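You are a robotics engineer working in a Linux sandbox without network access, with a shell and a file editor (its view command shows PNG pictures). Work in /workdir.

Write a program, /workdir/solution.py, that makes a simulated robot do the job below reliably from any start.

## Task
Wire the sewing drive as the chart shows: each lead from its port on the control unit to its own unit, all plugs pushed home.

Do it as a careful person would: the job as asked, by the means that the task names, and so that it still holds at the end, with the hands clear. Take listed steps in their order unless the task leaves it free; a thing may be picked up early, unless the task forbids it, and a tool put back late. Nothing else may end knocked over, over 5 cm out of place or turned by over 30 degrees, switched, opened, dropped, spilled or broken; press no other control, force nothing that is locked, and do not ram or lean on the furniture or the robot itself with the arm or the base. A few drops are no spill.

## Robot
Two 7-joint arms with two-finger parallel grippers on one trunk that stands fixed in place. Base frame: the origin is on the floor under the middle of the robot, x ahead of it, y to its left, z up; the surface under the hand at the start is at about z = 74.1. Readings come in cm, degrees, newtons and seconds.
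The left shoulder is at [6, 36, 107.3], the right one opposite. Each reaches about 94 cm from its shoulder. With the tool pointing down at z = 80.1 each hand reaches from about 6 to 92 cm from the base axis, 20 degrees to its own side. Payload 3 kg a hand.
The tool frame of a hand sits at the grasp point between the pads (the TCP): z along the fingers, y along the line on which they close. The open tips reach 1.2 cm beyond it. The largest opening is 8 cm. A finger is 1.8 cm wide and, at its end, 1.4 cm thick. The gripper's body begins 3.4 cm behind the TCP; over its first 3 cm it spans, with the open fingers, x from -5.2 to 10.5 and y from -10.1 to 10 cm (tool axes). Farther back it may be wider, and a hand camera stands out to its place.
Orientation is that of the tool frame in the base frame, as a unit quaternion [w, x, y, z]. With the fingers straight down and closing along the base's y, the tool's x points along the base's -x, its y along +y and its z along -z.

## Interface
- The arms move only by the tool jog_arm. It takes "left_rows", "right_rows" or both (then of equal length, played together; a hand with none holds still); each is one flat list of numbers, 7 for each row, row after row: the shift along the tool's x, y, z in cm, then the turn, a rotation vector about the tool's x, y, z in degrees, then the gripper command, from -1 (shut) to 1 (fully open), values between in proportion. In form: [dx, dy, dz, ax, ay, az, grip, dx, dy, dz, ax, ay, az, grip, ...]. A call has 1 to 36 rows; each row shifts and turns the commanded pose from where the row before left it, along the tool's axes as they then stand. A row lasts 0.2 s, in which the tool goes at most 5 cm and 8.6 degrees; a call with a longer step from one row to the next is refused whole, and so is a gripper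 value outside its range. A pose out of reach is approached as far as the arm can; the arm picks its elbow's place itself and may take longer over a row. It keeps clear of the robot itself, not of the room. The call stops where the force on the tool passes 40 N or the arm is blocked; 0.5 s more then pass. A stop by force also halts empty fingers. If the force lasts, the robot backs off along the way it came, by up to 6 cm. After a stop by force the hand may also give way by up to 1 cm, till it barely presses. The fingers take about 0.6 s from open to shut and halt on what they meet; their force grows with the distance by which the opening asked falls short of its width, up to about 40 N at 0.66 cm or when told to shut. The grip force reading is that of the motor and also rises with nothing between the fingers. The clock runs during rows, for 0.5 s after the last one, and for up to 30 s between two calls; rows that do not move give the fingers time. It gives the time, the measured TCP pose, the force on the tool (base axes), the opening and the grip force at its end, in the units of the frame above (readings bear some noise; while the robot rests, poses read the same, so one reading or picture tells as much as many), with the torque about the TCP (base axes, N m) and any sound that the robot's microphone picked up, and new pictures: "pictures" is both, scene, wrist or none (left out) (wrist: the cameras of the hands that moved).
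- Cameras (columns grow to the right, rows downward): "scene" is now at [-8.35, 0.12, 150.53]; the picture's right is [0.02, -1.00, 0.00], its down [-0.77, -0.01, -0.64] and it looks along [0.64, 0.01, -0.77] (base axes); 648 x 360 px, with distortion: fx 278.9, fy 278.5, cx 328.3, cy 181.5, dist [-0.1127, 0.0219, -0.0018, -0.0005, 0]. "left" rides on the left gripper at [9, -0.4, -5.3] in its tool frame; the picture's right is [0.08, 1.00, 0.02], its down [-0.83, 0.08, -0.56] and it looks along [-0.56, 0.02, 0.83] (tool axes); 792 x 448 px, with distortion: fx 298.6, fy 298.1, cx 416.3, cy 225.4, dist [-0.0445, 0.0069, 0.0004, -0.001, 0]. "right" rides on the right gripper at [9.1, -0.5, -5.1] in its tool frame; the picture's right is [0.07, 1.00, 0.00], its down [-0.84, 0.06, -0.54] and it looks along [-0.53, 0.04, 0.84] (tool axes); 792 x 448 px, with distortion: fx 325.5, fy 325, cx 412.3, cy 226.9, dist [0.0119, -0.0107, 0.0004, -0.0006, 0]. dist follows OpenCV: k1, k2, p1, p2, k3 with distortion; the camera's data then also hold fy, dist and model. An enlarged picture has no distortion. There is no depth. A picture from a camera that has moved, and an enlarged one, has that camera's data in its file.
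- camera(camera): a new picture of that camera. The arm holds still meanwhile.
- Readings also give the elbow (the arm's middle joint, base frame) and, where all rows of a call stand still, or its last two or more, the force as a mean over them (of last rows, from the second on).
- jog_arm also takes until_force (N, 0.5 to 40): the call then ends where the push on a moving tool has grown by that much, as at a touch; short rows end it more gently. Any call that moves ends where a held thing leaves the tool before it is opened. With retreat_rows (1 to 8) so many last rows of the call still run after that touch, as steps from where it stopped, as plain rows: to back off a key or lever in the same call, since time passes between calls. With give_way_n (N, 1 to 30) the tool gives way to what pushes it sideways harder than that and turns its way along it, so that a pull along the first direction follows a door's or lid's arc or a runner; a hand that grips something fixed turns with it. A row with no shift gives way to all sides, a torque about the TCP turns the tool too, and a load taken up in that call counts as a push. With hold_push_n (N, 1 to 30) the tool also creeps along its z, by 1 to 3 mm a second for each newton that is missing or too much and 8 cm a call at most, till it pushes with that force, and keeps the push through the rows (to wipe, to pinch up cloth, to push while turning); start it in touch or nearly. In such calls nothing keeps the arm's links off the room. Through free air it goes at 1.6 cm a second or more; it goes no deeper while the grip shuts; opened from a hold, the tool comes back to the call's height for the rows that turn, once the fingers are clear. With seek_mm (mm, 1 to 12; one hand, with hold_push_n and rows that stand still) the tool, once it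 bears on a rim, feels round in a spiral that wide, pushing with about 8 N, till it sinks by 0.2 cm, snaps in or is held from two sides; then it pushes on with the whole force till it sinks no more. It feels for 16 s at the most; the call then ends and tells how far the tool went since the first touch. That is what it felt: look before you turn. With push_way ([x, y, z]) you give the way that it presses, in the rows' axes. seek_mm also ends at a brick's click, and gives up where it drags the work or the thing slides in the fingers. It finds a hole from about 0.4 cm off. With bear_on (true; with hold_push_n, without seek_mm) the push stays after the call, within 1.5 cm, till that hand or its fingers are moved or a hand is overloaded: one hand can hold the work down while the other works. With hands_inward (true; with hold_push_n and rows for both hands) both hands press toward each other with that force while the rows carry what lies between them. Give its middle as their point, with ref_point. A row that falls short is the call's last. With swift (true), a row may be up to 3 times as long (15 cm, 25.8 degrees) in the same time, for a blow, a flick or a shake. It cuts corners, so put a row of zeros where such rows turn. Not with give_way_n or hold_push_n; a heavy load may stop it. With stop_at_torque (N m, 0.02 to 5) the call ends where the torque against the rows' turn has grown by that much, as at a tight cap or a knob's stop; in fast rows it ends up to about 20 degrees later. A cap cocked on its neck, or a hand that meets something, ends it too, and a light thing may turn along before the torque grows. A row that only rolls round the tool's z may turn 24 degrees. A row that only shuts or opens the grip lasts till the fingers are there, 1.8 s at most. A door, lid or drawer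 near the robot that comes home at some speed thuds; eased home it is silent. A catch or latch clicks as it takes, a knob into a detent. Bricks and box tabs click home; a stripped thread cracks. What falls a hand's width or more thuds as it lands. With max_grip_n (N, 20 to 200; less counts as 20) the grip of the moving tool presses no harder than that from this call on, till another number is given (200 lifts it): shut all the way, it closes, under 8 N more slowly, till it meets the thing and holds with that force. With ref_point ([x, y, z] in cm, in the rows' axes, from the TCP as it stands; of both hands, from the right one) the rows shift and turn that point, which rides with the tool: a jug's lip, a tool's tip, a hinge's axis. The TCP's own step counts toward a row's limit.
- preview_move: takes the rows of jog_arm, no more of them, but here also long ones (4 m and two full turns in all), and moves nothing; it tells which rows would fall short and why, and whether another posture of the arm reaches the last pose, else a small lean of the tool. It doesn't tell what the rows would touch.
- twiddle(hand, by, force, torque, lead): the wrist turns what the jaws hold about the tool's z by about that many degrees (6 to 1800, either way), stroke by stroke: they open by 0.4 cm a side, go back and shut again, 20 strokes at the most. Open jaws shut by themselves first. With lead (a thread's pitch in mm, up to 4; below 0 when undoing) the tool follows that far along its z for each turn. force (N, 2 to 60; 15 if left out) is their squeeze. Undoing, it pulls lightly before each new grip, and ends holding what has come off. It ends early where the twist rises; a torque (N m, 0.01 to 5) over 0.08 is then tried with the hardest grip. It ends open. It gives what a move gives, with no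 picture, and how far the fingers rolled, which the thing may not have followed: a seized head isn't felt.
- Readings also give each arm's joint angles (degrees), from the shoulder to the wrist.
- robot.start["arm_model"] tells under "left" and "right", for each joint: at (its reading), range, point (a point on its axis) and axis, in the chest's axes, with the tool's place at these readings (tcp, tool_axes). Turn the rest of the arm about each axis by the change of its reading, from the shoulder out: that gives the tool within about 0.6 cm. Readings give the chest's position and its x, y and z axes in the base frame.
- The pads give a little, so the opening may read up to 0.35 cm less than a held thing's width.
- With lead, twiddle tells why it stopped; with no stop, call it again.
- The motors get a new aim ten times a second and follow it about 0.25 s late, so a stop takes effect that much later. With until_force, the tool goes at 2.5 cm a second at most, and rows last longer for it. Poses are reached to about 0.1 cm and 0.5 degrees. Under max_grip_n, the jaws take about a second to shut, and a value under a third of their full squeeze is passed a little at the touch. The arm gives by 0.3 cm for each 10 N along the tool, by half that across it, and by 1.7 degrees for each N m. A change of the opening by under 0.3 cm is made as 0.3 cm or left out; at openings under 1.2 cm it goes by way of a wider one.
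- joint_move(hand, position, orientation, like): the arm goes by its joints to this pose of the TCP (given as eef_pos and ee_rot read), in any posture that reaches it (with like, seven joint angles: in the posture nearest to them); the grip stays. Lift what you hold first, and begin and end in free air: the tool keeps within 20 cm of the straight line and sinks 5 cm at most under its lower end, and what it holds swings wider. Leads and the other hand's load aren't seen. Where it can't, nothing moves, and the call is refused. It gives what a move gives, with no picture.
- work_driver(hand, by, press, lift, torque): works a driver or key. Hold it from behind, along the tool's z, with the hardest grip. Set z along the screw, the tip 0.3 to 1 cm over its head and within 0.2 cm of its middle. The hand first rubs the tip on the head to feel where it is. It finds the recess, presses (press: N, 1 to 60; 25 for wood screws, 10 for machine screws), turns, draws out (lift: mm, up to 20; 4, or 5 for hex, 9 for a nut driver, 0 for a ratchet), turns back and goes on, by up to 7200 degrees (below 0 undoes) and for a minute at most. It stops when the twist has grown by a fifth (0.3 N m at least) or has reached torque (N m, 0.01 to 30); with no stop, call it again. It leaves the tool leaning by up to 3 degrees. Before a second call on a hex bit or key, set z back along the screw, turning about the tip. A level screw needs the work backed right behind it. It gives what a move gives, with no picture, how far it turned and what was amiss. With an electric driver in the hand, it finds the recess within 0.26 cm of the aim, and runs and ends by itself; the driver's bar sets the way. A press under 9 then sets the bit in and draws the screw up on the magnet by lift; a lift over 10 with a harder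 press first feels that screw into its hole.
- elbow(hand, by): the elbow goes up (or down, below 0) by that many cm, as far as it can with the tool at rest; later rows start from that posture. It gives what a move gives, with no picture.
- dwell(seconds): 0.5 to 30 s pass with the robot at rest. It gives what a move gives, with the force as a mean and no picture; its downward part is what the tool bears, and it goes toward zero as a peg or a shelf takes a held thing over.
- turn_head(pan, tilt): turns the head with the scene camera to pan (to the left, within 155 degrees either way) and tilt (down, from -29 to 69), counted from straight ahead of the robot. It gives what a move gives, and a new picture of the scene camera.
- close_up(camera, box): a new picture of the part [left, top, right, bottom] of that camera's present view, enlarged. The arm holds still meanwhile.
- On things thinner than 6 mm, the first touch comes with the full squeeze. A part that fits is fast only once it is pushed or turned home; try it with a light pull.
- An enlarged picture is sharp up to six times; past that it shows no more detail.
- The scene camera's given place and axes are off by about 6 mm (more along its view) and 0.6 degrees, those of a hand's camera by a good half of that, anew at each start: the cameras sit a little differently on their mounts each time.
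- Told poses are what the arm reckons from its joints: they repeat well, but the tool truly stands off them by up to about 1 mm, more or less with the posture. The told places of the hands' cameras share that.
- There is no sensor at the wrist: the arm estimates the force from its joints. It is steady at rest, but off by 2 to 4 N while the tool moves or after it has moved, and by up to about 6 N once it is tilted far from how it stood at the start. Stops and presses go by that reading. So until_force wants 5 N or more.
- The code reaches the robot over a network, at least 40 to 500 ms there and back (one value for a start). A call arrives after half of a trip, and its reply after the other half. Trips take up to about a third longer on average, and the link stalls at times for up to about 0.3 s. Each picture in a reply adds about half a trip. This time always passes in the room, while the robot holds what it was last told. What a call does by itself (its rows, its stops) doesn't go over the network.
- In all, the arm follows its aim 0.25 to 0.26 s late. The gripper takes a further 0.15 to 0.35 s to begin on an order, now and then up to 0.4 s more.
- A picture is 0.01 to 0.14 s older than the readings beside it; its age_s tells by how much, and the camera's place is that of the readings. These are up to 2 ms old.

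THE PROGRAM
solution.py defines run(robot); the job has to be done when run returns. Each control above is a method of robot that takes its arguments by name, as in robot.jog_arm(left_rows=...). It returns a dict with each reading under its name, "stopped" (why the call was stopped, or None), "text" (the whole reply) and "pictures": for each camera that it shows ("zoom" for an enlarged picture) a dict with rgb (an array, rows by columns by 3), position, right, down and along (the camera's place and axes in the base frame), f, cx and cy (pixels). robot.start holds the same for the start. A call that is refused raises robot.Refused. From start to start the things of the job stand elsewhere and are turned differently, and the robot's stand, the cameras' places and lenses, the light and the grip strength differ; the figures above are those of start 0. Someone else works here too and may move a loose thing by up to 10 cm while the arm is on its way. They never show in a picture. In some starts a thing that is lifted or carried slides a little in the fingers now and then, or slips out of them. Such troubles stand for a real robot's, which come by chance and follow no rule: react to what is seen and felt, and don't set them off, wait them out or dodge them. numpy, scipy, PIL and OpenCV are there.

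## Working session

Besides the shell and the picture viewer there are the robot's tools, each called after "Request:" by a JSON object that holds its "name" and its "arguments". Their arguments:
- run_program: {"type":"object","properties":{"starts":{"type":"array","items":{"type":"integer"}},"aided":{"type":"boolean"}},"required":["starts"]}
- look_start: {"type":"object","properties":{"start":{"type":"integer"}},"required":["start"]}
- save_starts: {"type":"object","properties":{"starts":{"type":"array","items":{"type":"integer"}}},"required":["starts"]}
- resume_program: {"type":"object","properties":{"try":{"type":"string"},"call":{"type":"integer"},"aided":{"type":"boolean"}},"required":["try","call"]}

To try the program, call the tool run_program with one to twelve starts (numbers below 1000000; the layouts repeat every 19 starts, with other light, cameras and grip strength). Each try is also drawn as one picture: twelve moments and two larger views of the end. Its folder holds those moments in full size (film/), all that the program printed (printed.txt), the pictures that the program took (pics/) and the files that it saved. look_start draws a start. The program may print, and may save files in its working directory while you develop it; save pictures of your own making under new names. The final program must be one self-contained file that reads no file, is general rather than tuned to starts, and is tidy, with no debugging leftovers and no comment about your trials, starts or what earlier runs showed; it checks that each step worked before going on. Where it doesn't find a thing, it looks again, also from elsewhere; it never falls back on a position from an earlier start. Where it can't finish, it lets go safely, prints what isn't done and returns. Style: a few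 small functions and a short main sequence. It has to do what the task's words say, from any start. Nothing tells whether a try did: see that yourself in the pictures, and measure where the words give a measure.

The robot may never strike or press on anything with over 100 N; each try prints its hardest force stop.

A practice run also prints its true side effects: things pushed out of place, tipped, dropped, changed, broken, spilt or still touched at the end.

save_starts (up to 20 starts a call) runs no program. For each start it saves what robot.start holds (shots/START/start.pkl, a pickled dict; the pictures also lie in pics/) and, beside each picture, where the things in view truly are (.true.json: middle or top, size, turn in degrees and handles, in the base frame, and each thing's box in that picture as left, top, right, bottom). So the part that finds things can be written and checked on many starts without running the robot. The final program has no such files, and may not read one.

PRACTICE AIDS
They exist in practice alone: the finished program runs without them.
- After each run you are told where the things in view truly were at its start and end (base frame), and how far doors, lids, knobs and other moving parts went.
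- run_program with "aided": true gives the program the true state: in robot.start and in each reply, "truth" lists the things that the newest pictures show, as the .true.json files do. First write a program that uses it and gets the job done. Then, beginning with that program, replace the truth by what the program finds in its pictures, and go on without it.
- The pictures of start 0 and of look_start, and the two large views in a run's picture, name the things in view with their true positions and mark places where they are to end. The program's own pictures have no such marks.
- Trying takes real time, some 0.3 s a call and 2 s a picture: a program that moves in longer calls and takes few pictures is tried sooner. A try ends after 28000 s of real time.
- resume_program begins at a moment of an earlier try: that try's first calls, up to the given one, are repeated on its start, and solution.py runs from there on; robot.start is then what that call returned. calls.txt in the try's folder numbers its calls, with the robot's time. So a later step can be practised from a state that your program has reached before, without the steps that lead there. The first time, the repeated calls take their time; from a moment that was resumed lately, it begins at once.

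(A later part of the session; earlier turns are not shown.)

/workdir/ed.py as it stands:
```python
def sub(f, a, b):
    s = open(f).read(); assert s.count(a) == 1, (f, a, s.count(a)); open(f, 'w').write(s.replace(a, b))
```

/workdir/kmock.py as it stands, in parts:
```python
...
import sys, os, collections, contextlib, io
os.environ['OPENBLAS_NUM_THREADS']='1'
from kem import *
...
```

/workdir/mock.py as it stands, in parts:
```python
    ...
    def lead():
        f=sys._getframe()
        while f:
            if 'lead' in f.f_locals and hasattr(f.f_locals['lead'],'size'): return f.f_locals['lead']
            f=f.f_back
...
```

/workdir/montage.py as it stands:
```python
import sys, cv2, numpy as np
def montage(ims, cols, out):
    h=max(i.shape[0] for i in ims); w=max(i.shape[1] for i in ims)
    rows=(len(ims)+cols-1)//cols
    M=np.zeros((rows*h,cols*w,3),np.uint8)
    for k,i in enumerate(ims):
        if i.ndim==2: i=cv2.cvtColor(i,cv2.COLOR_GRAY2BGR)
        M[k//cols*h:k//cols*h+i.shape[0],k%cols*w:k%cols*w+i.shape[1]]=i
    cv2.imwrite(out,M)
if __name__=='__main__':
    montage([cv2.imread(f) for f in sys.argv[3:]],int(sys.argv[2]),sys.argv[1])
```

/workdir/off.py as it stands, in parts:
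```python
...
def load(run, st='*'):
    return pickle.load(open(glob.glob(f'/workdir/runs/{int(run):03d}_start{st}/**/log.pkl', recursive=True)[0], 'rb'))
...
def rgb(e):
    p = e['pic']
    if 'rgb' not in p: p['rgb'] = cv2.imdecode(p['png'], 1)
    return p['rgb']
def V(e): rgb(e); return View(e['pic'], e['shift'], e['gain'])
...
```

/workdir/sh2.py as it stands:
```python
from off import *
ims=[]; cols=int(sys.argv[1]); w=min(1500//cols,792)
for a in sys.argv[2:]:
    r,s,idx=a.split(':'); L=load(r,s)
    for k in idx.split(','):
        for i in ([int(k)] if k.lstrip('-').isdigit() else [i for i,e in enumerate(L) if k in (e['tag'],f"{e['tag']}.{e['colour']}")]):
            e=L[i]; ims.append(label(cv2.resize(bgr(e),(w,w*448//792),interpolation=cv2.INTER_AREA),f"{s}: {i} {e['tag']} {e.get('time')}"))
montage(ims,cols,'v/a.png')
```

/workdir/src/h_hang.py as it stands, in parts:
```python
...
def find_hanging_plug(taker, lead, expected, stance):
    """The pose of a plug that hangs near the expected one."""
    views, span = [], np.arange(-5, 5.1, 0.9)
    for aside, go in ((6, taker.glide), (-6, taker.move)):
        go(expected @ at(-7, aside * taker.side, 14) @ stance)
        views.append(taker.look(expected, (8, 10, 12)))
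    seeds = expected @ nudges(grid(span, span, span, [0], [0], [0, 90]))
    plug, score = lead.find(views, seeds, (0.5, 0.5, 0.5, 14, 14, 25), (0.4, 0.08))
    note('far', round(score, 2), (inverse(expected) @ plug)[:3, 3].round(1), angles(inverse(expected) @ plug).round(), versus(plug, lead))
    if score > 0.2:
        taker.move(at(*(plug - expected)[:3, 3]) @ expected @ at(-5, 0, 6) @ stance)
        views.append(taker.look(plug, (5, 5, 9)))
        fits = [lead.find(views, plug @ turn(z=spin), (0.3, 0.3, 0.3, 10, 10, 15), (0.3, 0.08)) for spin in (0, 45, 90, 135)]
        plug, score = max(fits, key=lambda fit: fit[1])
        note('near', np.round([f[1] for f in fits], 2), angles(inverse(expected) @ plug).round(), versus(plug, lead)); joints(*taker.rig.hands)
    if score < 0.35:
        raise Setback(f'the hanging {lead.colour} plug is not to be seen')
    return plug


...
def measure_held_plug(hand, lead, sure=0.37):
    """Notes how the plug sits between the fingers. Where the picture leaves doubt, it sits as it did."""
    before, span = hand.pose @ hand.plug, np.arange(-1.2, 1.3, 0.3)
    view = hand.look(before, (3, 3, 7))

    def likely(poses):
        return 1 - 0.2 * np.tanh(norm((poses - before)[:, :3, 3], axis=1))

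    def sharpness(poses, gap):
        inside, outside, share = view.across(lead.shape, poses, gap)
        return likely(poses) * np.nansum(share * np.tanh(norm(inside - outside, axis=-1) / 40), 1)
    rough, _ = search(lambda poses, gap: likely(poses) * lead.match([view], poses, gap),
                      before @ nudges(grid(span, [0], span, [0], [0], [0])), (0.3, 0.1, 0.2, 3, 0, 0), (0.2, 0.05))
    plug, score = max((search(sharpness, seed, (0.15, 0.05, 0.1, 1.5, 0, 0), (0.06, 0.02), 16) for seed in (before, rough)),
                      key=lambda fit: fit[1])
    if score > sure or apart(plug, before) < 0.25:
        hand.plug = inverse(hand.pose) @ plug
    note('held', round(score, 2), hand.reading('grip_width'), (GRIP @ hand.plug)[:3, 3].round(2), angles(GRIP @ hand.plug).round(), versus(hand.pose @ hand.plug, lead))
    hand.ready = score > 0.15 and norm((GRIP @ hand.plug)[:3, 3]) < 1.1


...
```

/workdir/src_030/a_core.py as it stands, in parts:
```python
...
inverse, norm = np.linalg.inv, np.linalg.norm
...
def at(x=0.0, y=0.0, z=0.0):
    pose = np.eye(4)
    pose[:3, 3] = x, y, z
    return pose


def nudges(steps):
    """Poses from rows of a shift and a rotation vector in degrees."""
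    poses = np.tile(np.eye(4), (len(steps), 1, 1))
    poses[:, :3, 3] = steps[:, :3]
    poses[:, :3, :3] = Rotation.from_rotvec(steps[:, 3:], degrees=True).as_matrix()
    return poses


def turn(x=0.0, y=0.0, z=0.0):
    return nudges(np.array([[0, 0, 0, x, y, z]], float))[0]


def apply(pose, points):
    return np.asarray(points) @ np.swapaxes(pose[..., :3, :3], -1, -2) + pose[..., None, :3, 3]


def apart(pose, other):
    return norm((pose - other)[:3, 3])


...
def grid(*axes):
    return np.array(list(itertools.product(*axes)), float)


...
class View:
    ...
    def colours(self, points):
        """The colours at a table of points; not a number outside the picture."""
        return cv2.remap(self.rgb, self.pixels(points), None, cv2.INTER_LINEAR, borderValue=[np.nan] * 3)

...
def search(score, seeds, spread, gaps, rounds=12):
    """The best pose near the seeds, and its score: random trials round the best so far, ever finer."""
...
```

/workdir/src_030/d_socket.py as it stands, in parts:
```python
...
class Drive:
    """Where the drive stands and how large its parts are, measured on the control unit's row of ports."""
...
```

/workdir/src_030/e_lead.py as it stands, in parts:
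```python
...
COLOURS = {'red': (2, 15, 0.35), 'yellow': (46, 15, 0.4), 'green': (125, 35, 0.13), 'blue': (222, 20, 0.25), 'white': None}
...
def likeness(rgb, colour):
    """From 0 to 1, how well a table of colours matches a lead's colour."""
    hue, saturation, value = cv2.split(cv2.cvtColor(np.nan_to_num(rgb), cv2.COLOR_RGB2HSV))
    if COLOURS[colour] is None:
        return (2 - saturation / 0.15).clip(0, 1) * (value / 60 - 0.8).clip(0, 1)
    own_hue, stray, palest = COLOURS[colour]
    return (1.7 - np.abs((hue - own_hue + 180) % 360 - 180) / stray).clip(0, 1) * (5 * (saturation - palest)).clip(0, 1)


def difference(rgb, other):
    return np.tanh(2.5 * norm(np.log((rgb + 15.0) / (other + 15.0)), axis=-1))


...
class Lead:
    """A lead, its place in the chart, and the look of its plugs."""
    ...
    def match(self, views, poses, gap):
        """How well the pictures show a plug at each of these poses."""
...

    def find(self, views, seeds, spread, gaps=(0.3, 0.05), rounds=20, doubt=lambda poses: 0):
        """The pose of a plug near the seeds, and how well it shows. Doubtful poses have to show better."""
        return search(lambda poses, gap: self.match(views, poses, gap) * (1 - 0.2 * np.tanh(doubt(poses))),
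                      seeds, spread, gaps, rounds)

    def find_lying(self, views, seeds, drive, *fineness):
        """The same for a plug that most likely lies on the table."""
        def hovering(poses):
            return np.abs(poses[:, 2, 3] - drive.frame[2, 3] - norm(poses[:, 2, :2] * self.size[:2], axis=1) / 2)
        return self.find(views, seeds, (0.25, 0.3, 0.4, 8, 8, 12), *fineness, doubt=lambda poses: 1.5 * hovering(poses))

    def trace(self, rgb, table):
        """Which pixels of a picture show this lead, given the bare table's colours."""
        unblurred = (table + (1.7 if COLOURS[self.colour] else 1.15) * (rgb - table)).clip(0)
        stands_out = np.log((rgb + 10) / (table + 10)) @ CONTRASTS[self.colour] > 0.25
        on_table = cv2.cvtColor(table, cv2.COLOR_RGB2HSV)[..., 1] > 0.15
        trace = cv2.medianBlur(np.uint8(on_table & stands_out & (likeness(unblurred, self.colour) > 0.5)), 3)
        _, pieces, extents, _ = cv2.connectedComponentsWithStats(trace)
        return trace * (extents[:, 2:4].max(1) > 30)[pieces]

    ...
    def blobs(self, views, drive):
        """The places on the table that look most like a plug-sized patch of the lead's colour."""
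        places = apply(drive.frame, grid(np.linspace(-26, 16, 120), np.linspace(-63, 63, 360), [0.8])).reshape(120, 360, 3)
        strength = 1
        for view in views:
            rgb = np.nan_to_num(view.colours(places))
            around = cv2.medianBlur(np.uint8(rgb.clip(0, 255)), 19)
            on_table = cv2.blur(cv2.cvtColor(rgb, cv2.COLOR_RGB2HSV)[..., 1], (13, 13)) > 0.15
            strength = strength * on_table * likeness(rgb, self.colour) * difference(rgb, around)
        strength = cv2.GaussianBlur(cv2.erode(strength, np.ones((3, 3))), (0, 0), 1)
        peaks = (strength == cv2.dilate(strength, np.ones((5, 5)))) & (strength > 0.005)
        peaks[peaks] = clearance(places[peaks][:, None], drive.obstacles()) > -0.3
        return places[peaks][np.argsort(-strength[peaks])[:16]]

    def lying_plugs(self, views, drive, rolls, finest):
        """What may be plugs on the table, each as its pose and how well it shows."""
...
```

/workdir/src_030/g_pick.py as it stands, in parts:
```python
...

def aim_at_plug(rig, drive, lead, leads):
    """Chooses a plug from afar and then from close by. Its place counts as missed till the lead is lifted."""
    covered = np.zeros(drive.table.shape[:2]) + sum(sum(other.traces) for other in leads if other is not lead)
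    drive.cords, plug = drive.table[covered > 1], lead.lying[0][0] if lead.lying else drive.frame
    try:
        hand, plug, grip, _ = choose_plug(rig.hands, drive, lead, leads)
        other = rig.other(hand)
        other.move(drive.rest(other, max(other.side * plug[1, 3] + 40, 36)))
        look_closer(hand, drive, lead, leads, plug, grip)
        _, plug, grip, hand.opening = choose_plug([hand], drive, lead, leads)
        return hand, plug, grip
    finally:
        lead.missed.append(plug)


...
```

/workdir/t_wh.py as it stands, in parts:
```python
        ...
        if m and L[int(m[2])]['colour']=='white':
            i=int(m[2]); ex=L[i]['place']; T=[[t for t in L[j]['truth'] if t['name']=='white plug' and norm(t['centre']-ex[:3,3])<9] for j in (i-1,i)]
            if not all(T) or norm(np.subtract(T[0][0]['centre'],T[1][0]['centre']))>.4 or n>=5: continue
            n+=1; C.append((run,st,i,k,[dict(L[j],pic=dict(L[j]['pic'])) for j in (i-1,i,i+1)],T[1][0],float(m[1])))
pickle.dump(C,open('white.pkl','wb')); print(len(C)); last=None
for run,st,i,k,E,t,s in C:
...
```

```bash
cd /workdir && cat > t_wh2.py <<'E'
import os; os.environ['OPENBLAS_NUM_THREADS']='1'
from off import *
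import off
cv2.setNumThreads(1)
C=pickle.load(open('white.pkl','rb')); C=[c for c in C if c[-1]<.36][::2]+[c for c in C if c[-1]>=.36][::6]
VS=[[V(e) for e in c[4][:2]] for c in C]
def variant(ch,lu,top,warm,out):
    def difference(rgb,other):
        d=np.log((rgb+15.)/(other+15.)); return np.tanh(norm(ch*d-(ch-lu)*d.mean(-1,keepdims=True),axis=-1))
    def likeness(rgb,colour):
        hue,s,v=cv2.split(cv2.cvtColor(np.nan_to_num(rgb),cv2.COLOR_RGB2HSV))
        w=(rgb[...,0]-rgb[...,2])/rgb[...,0]
        return ((top[1]-s)/(top[1]-top[0])).clip(0,1)*(v/60-.8).clip(0,1)*(np.nan_to_num(w/warm).clip(0.3,1) if warm else 1)
    off.difference,off.likeness=difference,likeness
span=np.arange(-5,5.1,.9); G=nudges(grid(span,span,span,[0],[0],[0]))
for v in eval(sys.argv[1]):
    variant(*v); R=[]
    for c,views in zip(C,VS):
        run,st,i,k,E,t,s=c; lead=Lead('white',4,k)
        p,sc=lead.find(views,E[1]['place']@G,(0.5,0.5,0.5,14,14,25),(0.4,0.08))
        R.append((sc,norm(p[:3,3]-t['centre'])))
    R=np.array(R); ok=R[:,1]<.7
    print(v,ok.sum(),len(ok),'true',np.sort(R[ok,0])[[0,1,2,ok.sum()//2]].round(2),'false',np.sort(R[~ok,0]).round(2),flush=True)
E
python t_wh2.py "[(2.5,2.5,(.15,.3),0,0),(6,2,(.15,.3),0,0),(6,2,(.22,.32),0,0)]" > /tmp/a.txt & python t_wh2.py "[(6,2,(.22,.32),.1,0),(8,1.5,(.22,.32),.1,0),(8,1.5,(.22,.32),0,0)]"; wait; cat /tmp/a.txt
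```

```text
(6, 2, (0.22, 0.32), 0.1, 0) 20 20 true [0.32 0.36 0.38 0.57] false []
(8, 1.5, (0.22, 0.32), 0.1, 0) 20 20 true [0.31 0.39 0.4  0.61] false []
(8, 1.5, (0.22, 0.32), 0, 0) 20 20 true [0.31 0.32 0.4  0.62] false []
(2.5, 2.5, (0.15, 0.3), 0, 0) 11 20 true [0.22 0.33 0.36 0.53] false [0.21 0.27 0.27 0.27 0.29 0.29 0.3  0.33 0.37]
(6, 2, (0.15, 0.3), 0, 0) 14 20 true [0.24 0.34 0.39 0.62] false [0.23 0.25 0.26 0.27 0.33 0.38]
(6, 2, (0.22, 0.32), 0, 0) 18 20 true [0.3  0.38 0.4  0.57] false [0.28 0.3 ]
```

```bash
cd /workdir && cat > t_wh3.py <<'E'
import os; os.environ['OPENBLAS_NUM_THREADS']='1'
from off import *
import off,re
cv2.setNumThreads(1)
if not os.path.exists('white2.pkl'):
    C=[]
    for f in sorted(glob.glob('runs/0[23][07]_start*/notes.txt')):
        run,st=int(f[5:8]),int(f[14:-10])
        if run<26: continue
        N=open(f).read().split('\n'); L=load(run,st); k=float([l for l in N if "['red'" in l][0].split(']')[1].split()[0])
        S=[e for e in L if e['tag']=='survey'][:4]; frame=S[0]['place']@at(5,-28)
        C.append(('s',st,k,frame,[e for e in S if e['cam']=='right']))
        S=[e for e in L if e['tag']=='aim_at_plug' and e['colour']=='white'][:2]
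        if S: C.append(('c',st,k,frame,S))
        S=[e for e in L if e['tag']=='is_home' and e['colour']=='white'][:2]
        if S: C.append(('h',st,k,frame,S))
    pickle.dump(C,open('white2.pkl','wb')); sys.exit()
C=pickle.load(open('white2.pkl','rb'))
exec(open('t_wh2.py').read().split('def variant')[1].split('span=')[0].join(['def variant','']))
for v in eval(sys.argv[1]):
    variant(*v); R={x:[] for x in 's sf c cf h hf'.split()}
    for kind,st,k,frame,E in C:
        lead=Lead('white',4,k); views=[V(e) for e in E]; D=Drive.__new__(Drive); D.frame=frame; D.scale=k; D.leads=[]
        T=np.array([t['centre'] for t in E[-1]['truth'] if t['name']=='white plug'])
        if kind=='h':
            R['h']+=[lead.find([w],e['place'],(0,.3,.4,0,0,0),(.2,.05),10)[1] for w,e in zip(views,E)]
        elif len(T):
            P=lead.lying_plugs(views,D,*(([0],.12) if kind=='s' else ([0,90],.05)))
            R[kind].append(max([s for p,s in P if norm(T-p[:3,3],axis=1).min()<.7],default=0)); R[kind+'f'].append(max([s for p,s in P if norm(T-p[:3,3],axis=1).min()>2.5],default=0))
        for e in E: del e['pic']['rgb']
    print(v)
    for x,r in R.items():
        if r: print('   ',x,len(r),np.sort(r)[[0,1,2,len(r)//2,-3,-2,-1]].round(2),flush=True)
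E
python t_wh3.py; python t_wh3.py "[(2.5,2.5,(.15,.3),0,0),(6,2,(.22,.32),0,0)]" > /tmp/a.txt & python t_wh3.py "[(6,2,(.22,.32),.1,0),(6,2,(.2,.33),.08,0)]"; wait; cat /tmp/a.txt
```

```text
(6, 2, (0.22, 0.32), 0.1, 0)
    s 18 [0.   0.   0.39 0.55 0.64 0.71 0.74]
    sf 18 [0.   0.   0.24 0.35 0.41 0.42 0.43]
    c 18 [0.   0.32 0.35 0.5  0.56 0.59 0.62]
    cf 18 [0.   0.   0.   0.   0.   0.18 0.21]
    h 22 [0.14 0.17 0.18 0.25 0.43 0.46 0.51]
(6, 2, (0.2, 0.33), 0.08, 0)
    s 18 [0.   0.43 0.52 0.7  0.77 0.81 0.81]
    sf 18 [0.   0.28 0.29 0.35 0.4  0.41 0.43]
    c 18 [0.   0.41 0.47 0.59 0.67 0.67 0.71]
    cf 18 [0.   0.   0.   0.   0.12 0.21 0.22]
    h 22 [0.17 0.18 0.19 0.26 0.57 0.58 0.6 ]
(2.5, 2.5, (0.15, 0.3), 0, 0)
    s 18 [0.69 0.69 0.7  0.79 0.84 0.84 0.84]
    sf 18 [0.31 0.32 0.32 0.36 0.39 0.41 0.41]
    c 18 [0.   0.61 0.62 0.68 0.72 0.72 0.73]
    cf 18 [0.   0.   0.   0.   0.17 0.24 0.27]
    h 22 [0.16 0.16 0.18 0.24 0.62 0.64 0.64]
(6, 2, (0.22, 0.32), 0, 0)
    s 18 [0.61 0.64 0.64 0.75 0.82 0.84 0.85]
    sf 18 [0.32 0.34 0.35 0.37 0.4  0.4  0.42]
    c 18 [0.   0.55 0.57 0.68 0.73 0.74 0.75]
    cf 18 [0.   0.   0.   0.   0.19 0.2  0.23]
    h 22 [0.17 0.19 0.19 0.25 0.61 0.62 0.64]<string>:6: RuntimeWarning: invalid value encountered in divide
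<string>:6: RuntimeWarning: invalid value encountered in divide
```

```bash
cd /workdir && python - <<'E'
from ed import sub
sub('src/e_lead.py',"""    hue, saturation, value = cv2.split(cv2.cvtColor(np.nan_to_num(rgb), cv2.COLOR_RGB2HSV))
    if COLOURS[colour] is None:
        return (2 - saturation / 0.15).clip(0, 1)""","""    hue, saturation, value = hsv(rgb)
    if COLOURS[colour] is None:
        return (3.2 - 10 * saturation).clip(0, 1)""")
sub('src/e_lead.py',"""def likeness(""","""def hsv(rgb):
    return cv2.split(cv2.cvtColor(np.nan_to_num(rgb), cv2.COLOR_RGB2HSV))


def likeness(""")
sub('src/e_lead.py',"""    return np.tanh(2.5 * norm(np.log((rgb + 15.0) / (other + 15.0)), axis=-1))""",'''    """From 0 to 1, how much colours differ; their tint counts more than their brightness."""
    ratios = np.log((rgb + 15.0) / (other + 15.0))
    return np.tanh(norm(7 * ratios - 5 * ratios.mean(-1, keepdims=True), axis=-1))''')
sub('src/e_lead.py',"cv2.cvtColor(table, cv2.COLOR_RGB2HSV)[..., 1]","hsv(table)[1]")
sub('src/e_lead.py',"cv2.cvtColor(rgb, cv2.COLOR_RGB2HSV)[..., 1]","hsv(rgb)[1]")
sub('src/e_lead.py','''doubt=lambda poses: 0):
        """The pose of a plug near the seeds, and how well it shows. Doubtful poses have to show better."""
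        return search(lambda poses, gap: self.match(views, poses, gap) * (1 - 0.2 * np.tanh(doubt(poses))),
                      seeds, spread, gaps, rounds)''','''likely=lambda poses: 1):
        """The pose of a plug near the seeds, and how well it shows. Unlikely poses have to show better."""
        return search(lambda poses, gap: self.match(views, poses, gap) * likely(poses), seeds, spread, gaps, rounds)''')
sub('src/e_lead.py','''        def hovering(poses):
            return np.abs(poses[:, 2, 3] - drive.frame[2, 3] - norm(poses[:, 2, :2] * self.size[:2], axis=1) / 2)
        return self.find(views, seeds, (0.25, 0.3, 0.4, 8, 8, 12), *fineness, doubt=lambda poses: 1.5 * hovering(poses))
''','''        def likely(poses):
            hovering = poses[:, 2, 3] - drive.frame[2, 3] - norm(poses[:, 2, :2] * self.size[:2], axis=1) / 2
            return 1 - 0.2 * np.tanh(1.5 * np.abs(hovering))
        return self.find(views, seeds, (0.25, 0.3, 0.4, 8, 8, 12), *fineness, likely=likely)

    def find_hanging(self, views, seeds, spread):
        """The same for a plug in the air. The room behind is grey, while even a white plug takes on the table's tint."""
        def likely(poses):
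            tints = [hsv(view.colours(apply(poses, self.core)))[1].mean(1) for view in views]
            return (9 * np.mean(tints, 0)).clip(0.4, 1)
        return self.find(views, seeds, spread, (0.35, 0.08), likely=likely)
''')
sub('src/h_hang.py',"lead.find(views, seeds, (0.5, 0.5, 0.5, 14, 14, 25), (0.4, 0.08))","lead.find_hanging(views, seeds, (0.5, 0.5, 0.5, 14, 14, 25))")
sub('src/h_hang.py',"lead.find(views, plug @ turn(z=spin), (0.3, 0.3, 0.3, 10, 10, 15), (0.3, 0.08))","lead.find_hanging(views, plug @ turn(z=spin), (0.3, 0.3, 0.3, 10, 10, 15))")
sub('src/h_hang.py',"""    rough, _ = search(lambda poses, gap: likely(poses) * lead.match([view], poses, gap),
                      before @ nudges(grid(span, [0], span, [0], [0], [0])), (0.3, 0.1, 0.2, 3, 0, 0), (0.2, 0.05))
""","""    seeds = before @ nudges(grid(span, [0], span, [0], [0], [0]))
    rough, _ = lead.find([view], seeds, (0.3, 0.1, 0.2, 3, 0, 0), (0.2, 0.05), 12, likely)
""")
E
cat > t_wh4.py <<'E'
import os; os.environ['OPENBLAS_NUM_THREADS']='1'
from off import *
cv2.setNumThreads(1)
C=pickle.load(open('white.pkl','rb'))[int(sys.argv[1])::2]
span=np.arange(-5,5.1,.9); G=nudges(grid(span,span,span,[0],[0],[0])); R=[]
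for run,st,i,k,E,t,s in C:
    lead=Lead('white',4,k); views=[V(e) for e in E]; S=E[1]['place']@G
    p,sc=lead.find_hanging(views[:2],S,(0.5,0.5,0.5,14,14,25))
    f,sf=lead.find_hanging(views[:2],S[norm(S[:,:3,3]-t['centre'],axis=1)>3.5],(0.5,0.5,0.5,14,14,25))
    sn=lead.find_hanging(views,p,(0.3,0.3,0.3,10,10,15))[1] if 'place' in E[2] and apart(E[2]['place'],p)<4.5 else -1
    R.append((sc,sf,sn))
    if sc<.45 or 0<sn<.4 or norm(p[:3,3]-t['centre'])>.5: print(run,st,i,np.round([sc,sf,sn,norm(p[:3,3]-t['centre'])],2))
print(np.percentile(R,[50,90],axis=0).round(2).tolist())
E
python t_wh4.py 0 > /tmp/a.txt & python t_wh4.py 1; wait; cat /tmp/a.txt
```

```text
27 1 310 [0.4  0.1  0.39 0.49]
27 12 251 [0.32 0.32 0.34 0.21]
27 12 258 [0.31 0.28 0.33 0.3 ]
27 6 213 [0.43 0.38 0.51 0.54]
27 6 227 [0.44 0.34 0.46 0.11]
[[0.65, 0.3, 0.6], [0.74, 0.54, 0.71]]
27 12 255 [ 0.31  0.23 -1.    0.24]
27 12 271 [0.4  0.27 0.42 0.25]
27 6 182 [0.35 0.33 0.31 3.93]
27 6 233 [0.43 0.24 0.45 0.08]
[[0.66, 0.3, 0.58], [0.76, 0.56, 0.71]]
```

```bash
cd /workdir && for s in 24 33 23 38 28; do echo == $s; grep -A1 "SETBACK [^t]\|SETBACK the [lr]\|UNLIKE\|STOP.*limit" runs/030_start$s/notes.txt | grep -v "^--" | sed 's/the force on the tool passed its limit//; s/(the readings are from after the stop)//; s/; the commanded pose is now the measured one//; s/out of reach, approached as far as the arm can//' | cut -c1-250 | head -14; done
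```

```text
== 24
  64.2 STOP jog_arm stopped in row 6 (left hand):  at 52 N  (hand on the other arm); the comma ['glide:300', 'move:255', 'move:194', 'head_for:210', 'jog:188']
  66.7 SETBACK stopped in row 6 (left hand):  at 52 N  (hand on the other arm) ['take_hanging_plug:840', 'glide:300', 'move:255', 'move:196'] 
  66.7    joints [12, -41, -21, 165, -15, 55, 9] [39, 27, 28, 96, -14, 57, -37]
  71.6 STOP jog_arm stopped in row 2 (left hand):  at 50 N  (hand on the other arm); the comma ['glide:300', 'move:255', 'move:194', 'head_for:210', 'jog:188']
  72.9 SETBACK stopped in row 2 (left hand):  at 50 N  (hand on the other arm) ['take_hanging_plug:840', 'glide:300', 'move:255', 'move:196'] 
  72.9    joints [13, -41, -20, 165, -12, 54, 10] [37, 25, 29, 101, -13, 52, -39]
  77.8 STOP jog_arm stopped in row 1 (left hand):  at 42 N  (hand on the other arm); the comma ['glide:300', 'move:255', 'move:194', 'head_for:210', 'jog:188']
  79.0 SETBACK stopped in row 1 (left hand):  at 42 N  (hand on the other arm) ['take_hanging_plug:840', 'glide:300', 'move:255', 'move:196'] 
  79.0    joints [13, -40, -18, 165, -12, 54, 10] [35, 23, 30, 106, -12, 47, -41]
 788.5 UNLIKE [ 68.  11. -39. 158.  40. -14.  -7.] [ 42.  -1. -18. 159.  17.   5.  10.] [ -2.  -5.  15. 160. -31.   8.  46.]
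 798.6 held 0.48 1.88 [ 0.21 -0.01 -0.37] [ 0. -0.  9.] #146 true [ 0.06  0.02 -0.16] tilt 23/21 yaw 0
== 33
 539.1 UNLIKE [-73.  17.  97. 163. -10.   7. -43.] [-47.   7.  73. 151.  -7.  27. -52.] [  0. -21.  33. 155.  38.  38. -81.]
 572.0 far 0.71 [0.8 1.7 1. ] [130.  -1.  15.] #105 true [-0.05 -0.11 -0.18] tilt 15/14 yaw -0
 850.0 SETBACK the right hand did not get there ['plug_in:930', 'move:255', 'move:196'] ['right hand : row 3 (row 3: joint 6 at its end (1 is at the shoulder); short by 0.7 cm and 0.0 degrees)', "right joints allow a turn about the tool's z of: [120.
 850.0    joints [-1, 24, 49, 130, -23, 18, -12] [20, 26, -17, 157, -1, -33, 13]
 928.5 STOP jog_arm stopped in row 5 (left hand):  at 69 N ; the commanded pose is now the mea ['glide:300', 'move:255', 'move:194', 'head_for:210', 'jog:188']
 931.4 SETBACK stopped in row 5 (left hand):  at 69 N  ['take_hanging_plug:840', 'glide:300', 'move:255', 'move:196'] 
 931.4    joints [41, 44, 40, 73, -28, 64, -37] [33, -61, -56, 160, -43, 72, 21]
 936.4 STOP jog_arm stopped in row 3 (left hand):  at 64 N  (hand on the other arm); the comma ['glide:300', 'move:255', 'move:194', 'head_for:210', 'jog:188']
 937.6 SETBACK stopped in row 3 (left hand):  at 64 N  (hand on the other arm) ['take_hanging_plug:840', 'glide:300', 'move:255', 'move:196'] 
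 937.6    joints [39, 42, 40, 76, -28, 62, -36] [34, -60, -55, 160, -41, 70, 24]
 942.5 STOP jog_arm stopped in row 3 (left hand):  at 64 N  (hand on the other arm); the comma ['glide:300', 'move:255', 'move:194', 'head_for:210', 'jog:188']
 943.7 SETBACK stopped in row 3 (left hand):  at 64 N  (hand on the other arm) ['take_hanging_plug:840', 'glide:300', 'move:255', 'move:196'] 
 943.7    joints [36, 40, 40, 81, -28, 57, -35] [34, -59, -54, 161, -41, 69, 26]
== 23
 877.6 SETBACK the right hand did not get there ['plug_in:930', 'move:255', 'move:196'] ['right hand : row 2 (row 2: joint 6 at its end (1 is at the shoulder); short by 0.7 cm and 0.0 degrees)', "right joints allow a turn about the tool's z of: [120.
 877.6    joints [27, 25, 16, 119, 12, 21, -46] [15, 36, -11, 141, 3, -33, 12]
== 38
1312.0 STOP jog_arm stopped in row 3 (left hand):  at 40 N ; the commanded pose is now the mea ['attempt:22', 'next_step:1030', 'plug_in:926', 'push_home:908', 'jog:188']
1316.0 push 4 [ 0.03  0.02 -0.14] [-0.7, 1.0, 0.6] snap stopped in row 3 (left hand):  at 40 N 
== 28
1329.9 SETBACK the left hand did not get there ['travel:315', 'glide:300', 'move:255', 'move:196'] ['left hand : row 1 (row 1: the arm is stretched; short by 2.0 cm and 2.0 degrees)', "left joints allow a turn about the tool's z of: [170.0, -160.0]"]
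1329.9    joints [40, 52, 8, 20, -6, 108, -44] [45, -9, -58, 136, -10, 50, 0]
1666.6 SETBACK the left hand did not get there ['travel:315', 'glide:300', 'move:255', 'move:196'] ['left hand : row 1 (row 1: the arm is stretched; short by 1.9 cm and 2.0 degrees)', "left joints allow a turn about the tool's z of: [170.0, -160.0]"]
1666.6    joints [40, 50, 9, 24, -7, 106, -42] [44, -9, -57, 135, -10, 50, 0]
```

```bash
cd /workdir && for s in 38 31; do echo == $s; awk '/LEAD/{p=0} /LEAD blue/{p=1} p' runs/030_start$s/notes.txt | grep -v "joints\|choice\|survey\|swing\|socket\|aim" | head -27 | cut -c1-120; done
```

```text
== 38
 447.4 LEAD blue
 469.7 down 0.05 2.939169102083266 [ 0. -0. -1.]
 475.5 picked 1.78
 514.3 far 0.02 [-5. -5. -5.] [-0.  0.  0.] #101 true [11.48  3.4  45.02] tilt 0/96 yaw 61
 514.3 SETBACK the hanging blue plug is not to be seen ['take_hanging_plug:841', 'present_plug:824'] 
 547.1 far 0.02 [-5. -5. -5.] [-0.  0.  0.] #104 true [11.56  3.44 45.12] tilt 0/96 yaw 54
 547.1 SETBACK the hanging blue plug is not to be seen ['take_hanging_plug:841', 'present_plug:824'] 
 579.6 far 0.02 [-5. -5. -5.] [-0.  0.  0.] #107 true [11.6   3.58 44.92] tilt 0/96 yaw 60
 579.6 SETBACK the hanging blue plug is not to be seen ['take_hanging_plug:841', 'present_plug:824'] 
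 617.7 LEAD blue
 640.7 down 0.04 2.939169102083266 [-0. -0. -1.]
 642.2 picked 1.3
 678.6 far 0.02 [-5. -5. -5.] [-0.  0.  0.] #119 true [11.47  3.62 44.12] tilt 0/93 yaw 59
 678.6 SETBACK the hanging blue plug is not to be seen ['take_hanging_plug:841', 'present_plug:824'] 
 710.6 far 0.67 [ 0.1 -1.3  0.3] [ 76. -11. -10.] #122 true [-0.08 -0.07 -0.1 ] tilt 15/15 yaw 1
 712.5 near [0.66 0.66 0.45 0.67] [-101.   11.   10.] #123 true [ 0.1   0.07 -0.15] tilt 15/15 yaw -2
 747.2 far 0.65 [1.1 0.5 0.5] [ 91.  12. -12.] #128 true [-0.16 -0.24 -0.34] tilt 17/15 yaw 87
 749.2 near [0.68 0.68 0.78 0.78] [176. -10. -10.] #129 true [-0.11  0.08 -0.22] tilt 14/15 yaw 2
 755.8 before #133 true [-0.11  0.08 -0.22] tilt 14/15 yaw 3 11 -10 -3
 763.7 held 0.39 1.67 [ 0.07  0.05 -0.41] [ 0. -0. 16.] #135 true [ 0.24 -0.07 -0.22] tilt 30/27 yaw -0
 803.1 far 0.76 [ 0.6 -0.3  0.4] [ -8. -12.  -4.] #138 true [ 0.01 -0.02 -0.08] tilt 13/13 yaw 1
 805.2 near [0.77 0.77 0.67 0.8 ] [174.  12.   2.] #139 true [-0.03  0.02 -0.1 ] tilt 13/13 yaw -1
 811.4 before #143 true [-0.03  0.02 -0.1 ] tilt 13/13 yaw -1 -2 -12 10
 819.4 held 0.6 1.74 [ 0.02  0.03 -0.04] [ 0. -0.  9.] #145 true [-0.05 -0.01 -0.11] tilt 22/21 yaw -0
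 822.5 held 0.41 1.67 [ 0.12  0.05 -0.39] [ 0. -0. 16.] #146 true [ 0.17  0.01 -0.26] tilt 37/34 yaw -0
 825.6 held 0.4 1.67 [ 0.12  0.   -0.4 ] [ 0. -0. 16.] #150 true [ 0.17  0.04 -0.25] tilt 16/14 yaw -0
 832.6 push 0 [-0.09  0.02 -0.02] [-0.9, -2.1, -1.0] snap stopped in row 3 (right hand): it sank and bears again, or is 
== 31
  23.8 LEAD blue
  57.7 STOP jog_arm stopped in row 7 (left hand): the force on the tool changed by as much as was asked; the commanded p
  60.4 down 0.4 1.75 [-0. -0. -1.]
  62.7 picked 0.31
 112.1 far 0.66 [-0.2  0.7  1.2] [90.  1.  0.] #13 true [ 0.11 -0.03 -0.31] tilt 1/0 yaw 2
 115.2 near [0.64 0.64 0.38 0.64] [90.  0. -0.] #14 true [ 0.17  0.06 -0.24] tilt 0/0 yaw 0
 157.7 far 0.56 [0.9 0.3 0.8] [-4.  0.  1.] #19 true [ 0.34  0.07 -0.01] tilt 1/1 yaw 6
 160.6 near [0.36 0.38 0.42 0.42] [94.  1.  2.] #20 true [-0.03  0.3  -0.27] tilt 2/0 yaw 86
 200.6 far 0.56 [-0.6  0.9  1.3] [88.  2. -1.] #25 true [ 0.06 -0.52 -0.5 ] tilt 2/0 yaw -1
 204.2 near [0.56 0.56 0.39 0.56] [90.  1. -1.] #26 true [-0.03 -0.51 -0.41] tilt 1/0 yaw -3
 213.6 before #30 true [-0.03 -0.51 -0.41] tilt 1/0 yaw -3 1 -1 7
 218.5 SETBACK the fingers missed the hanging blue plug [] 
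 256.6 far 0.66 [0.2 0.7 0.7] [91.  0.  1.] #33 true [ 0.2   0.02 -0.27] tilt 1/1 yaw 1
 259.6 near [0.66 0.66 0.43 0.65] [90.  0.  1.] #34 true [ 0.12 -0.02 -0.24] tilt 1/1 yaw 1
 301.8 far 0.57 [ 1.7 -0.4  0.5] [3. 0. 1.] #39 true [-0.53 -0.    0.17] tilt 1/1 yaw -1
 304.8 near [0.28 0.35 0.34 0.35] [ 91. -40.   2.] #40 true [0.76 0.32 0.8 ] tilt 40/1 yaw -89
 304.8 SETBACK the hanging blue plug is not to be seen ['take_hanging_plug:841', 'present_plug:824'] 
 351.0 far 0.48 [1.3 0.7 0.6] [94.  7. -0.] #43 true [ 0.37  0.36 -0.28] tilt 7/1 yaw -3
 354.0 near [0.45 0.45 0.37 0.45] [97.  7. -1.] #44 true [ 0.4   1.99 -0.51] tilt 7/2 yaw -5
 395.4 far 0.67 [ 1.  -0.6  0.5] [-9. -0. -1.] #49 true [-0.19  0.12 -0.05] tilt 1/1 yaw 0
 398.4 near [0.59 0.59 0.51 0.64] [172.   0.   1.] #50 true [ 0.14 -0.1  -0.1 ] tilt 1/1 yaw -0
 407.6 before #54 true [ 0.14 -0.1  -0.1 ] tilt 1/1 yaw -0 -1 0 9
 417.7 held 0.57 1.9 [-0.01 -0.02  0.03] [-0.  0.  9.] #56 true [-0.06  0.08 -0.18] tilt 22/22 yaw 0
 467.3 far 0.69 [ 1.3 -0.7  0.1] [119.  -4. -13.] #59 true [-0.01  0.01 -0.23] tilt 13/13 yaw 75
 470.1 near [0.67 0.74 0.74 0.74] [-166.  -13.    0.] #60 true [ 0.05  0.   -0.12] tilt 13/13 yaw -0
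 479.2 before #64 true [ 0.05  0.   -0.12] tilt 13/13 yaw -0 0 13 8
 489.4 held 0.52 1.9 [ 0.02 -0.05 -0.07] [-0.  1. 10.] #66 true [-0.16 -0.05 -0.09] tilt 23/21 yaw -0
```

```bash
cd /workdir && python sh2.py 3 30:38:99,102,105,109,117,120 30:31:20,30,31; grep swing runs/030_start31/notes.txt | head -8 | cut -c1-100; grep -A4 "push 0" runs/030_start38/notes.txt | tail -6 | cut -c1-200
```

```text
 115.2 swing 0 38502 #17 true [ 0.08  0.   -0.24] tilt 0/0 yaw 0
 160.6 swing 3231 42118 #23 true [ 0.19  0.53 -0.27] tilt 2/1 yaw 86
 204.2 swing 0 35929 #29 true [-0.03 -0.51 -0.41] tilt 1/0 yaw -3
 259.6 swing 0 38795 #37 true [ 0.21  0.03 -0.24] tilt 1/1 yaw 1
 354.0 swing 8134 38237 #47 true [ 0.44  0.48 -0.31] tilt 7/1 yaw -5
 398.4 swing 0 46667 #53 true [ 0.14 -0.1  -0.1 ] tilt 1/1 yaw -0
 470.1 swing 0 48925 #63 true [ 0.05  0.   -0.12] tilt 13/13 yaw -0
 643.6 swing 0 51783 #94 true [ 0.06 -0.16 -0.21] tilt 4/3 yaw -0
--
1307.5 push 0 [-0.07  0.12  0.15] [-0.4, -0.4, -4.3] None stopped in row 3 (left hand): it sank and bears again, or is held from two sides; the commanded pose is now the measured one
1309.3 held 0.51 1.27 [-0.11  0.05 -0.04] [ 0. -1.  9.] #241 true [ 0.17 -0.01  0.1 ] tilt 4/5 yaw 8
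1312.0 aim #242 true [0.21 0.02 0.05] tilt 4/2 yaw 8
1312.0 STOP jog_arm stopped in row 3 (left hand): the force on the tool passed its limit at 40 N (the readings are from after the stop); the commanded pose is now the mea ['attempt:22', 'next_step:103
1316.0 push 4 [ 0.03  0.02 -0.14] [-0.7, 1.0, 0.6] snap stopped in row 3 (left hand): the force on the tool passed its limit at 40 N (the readings are from after the stop); the commanded pose is now t
```

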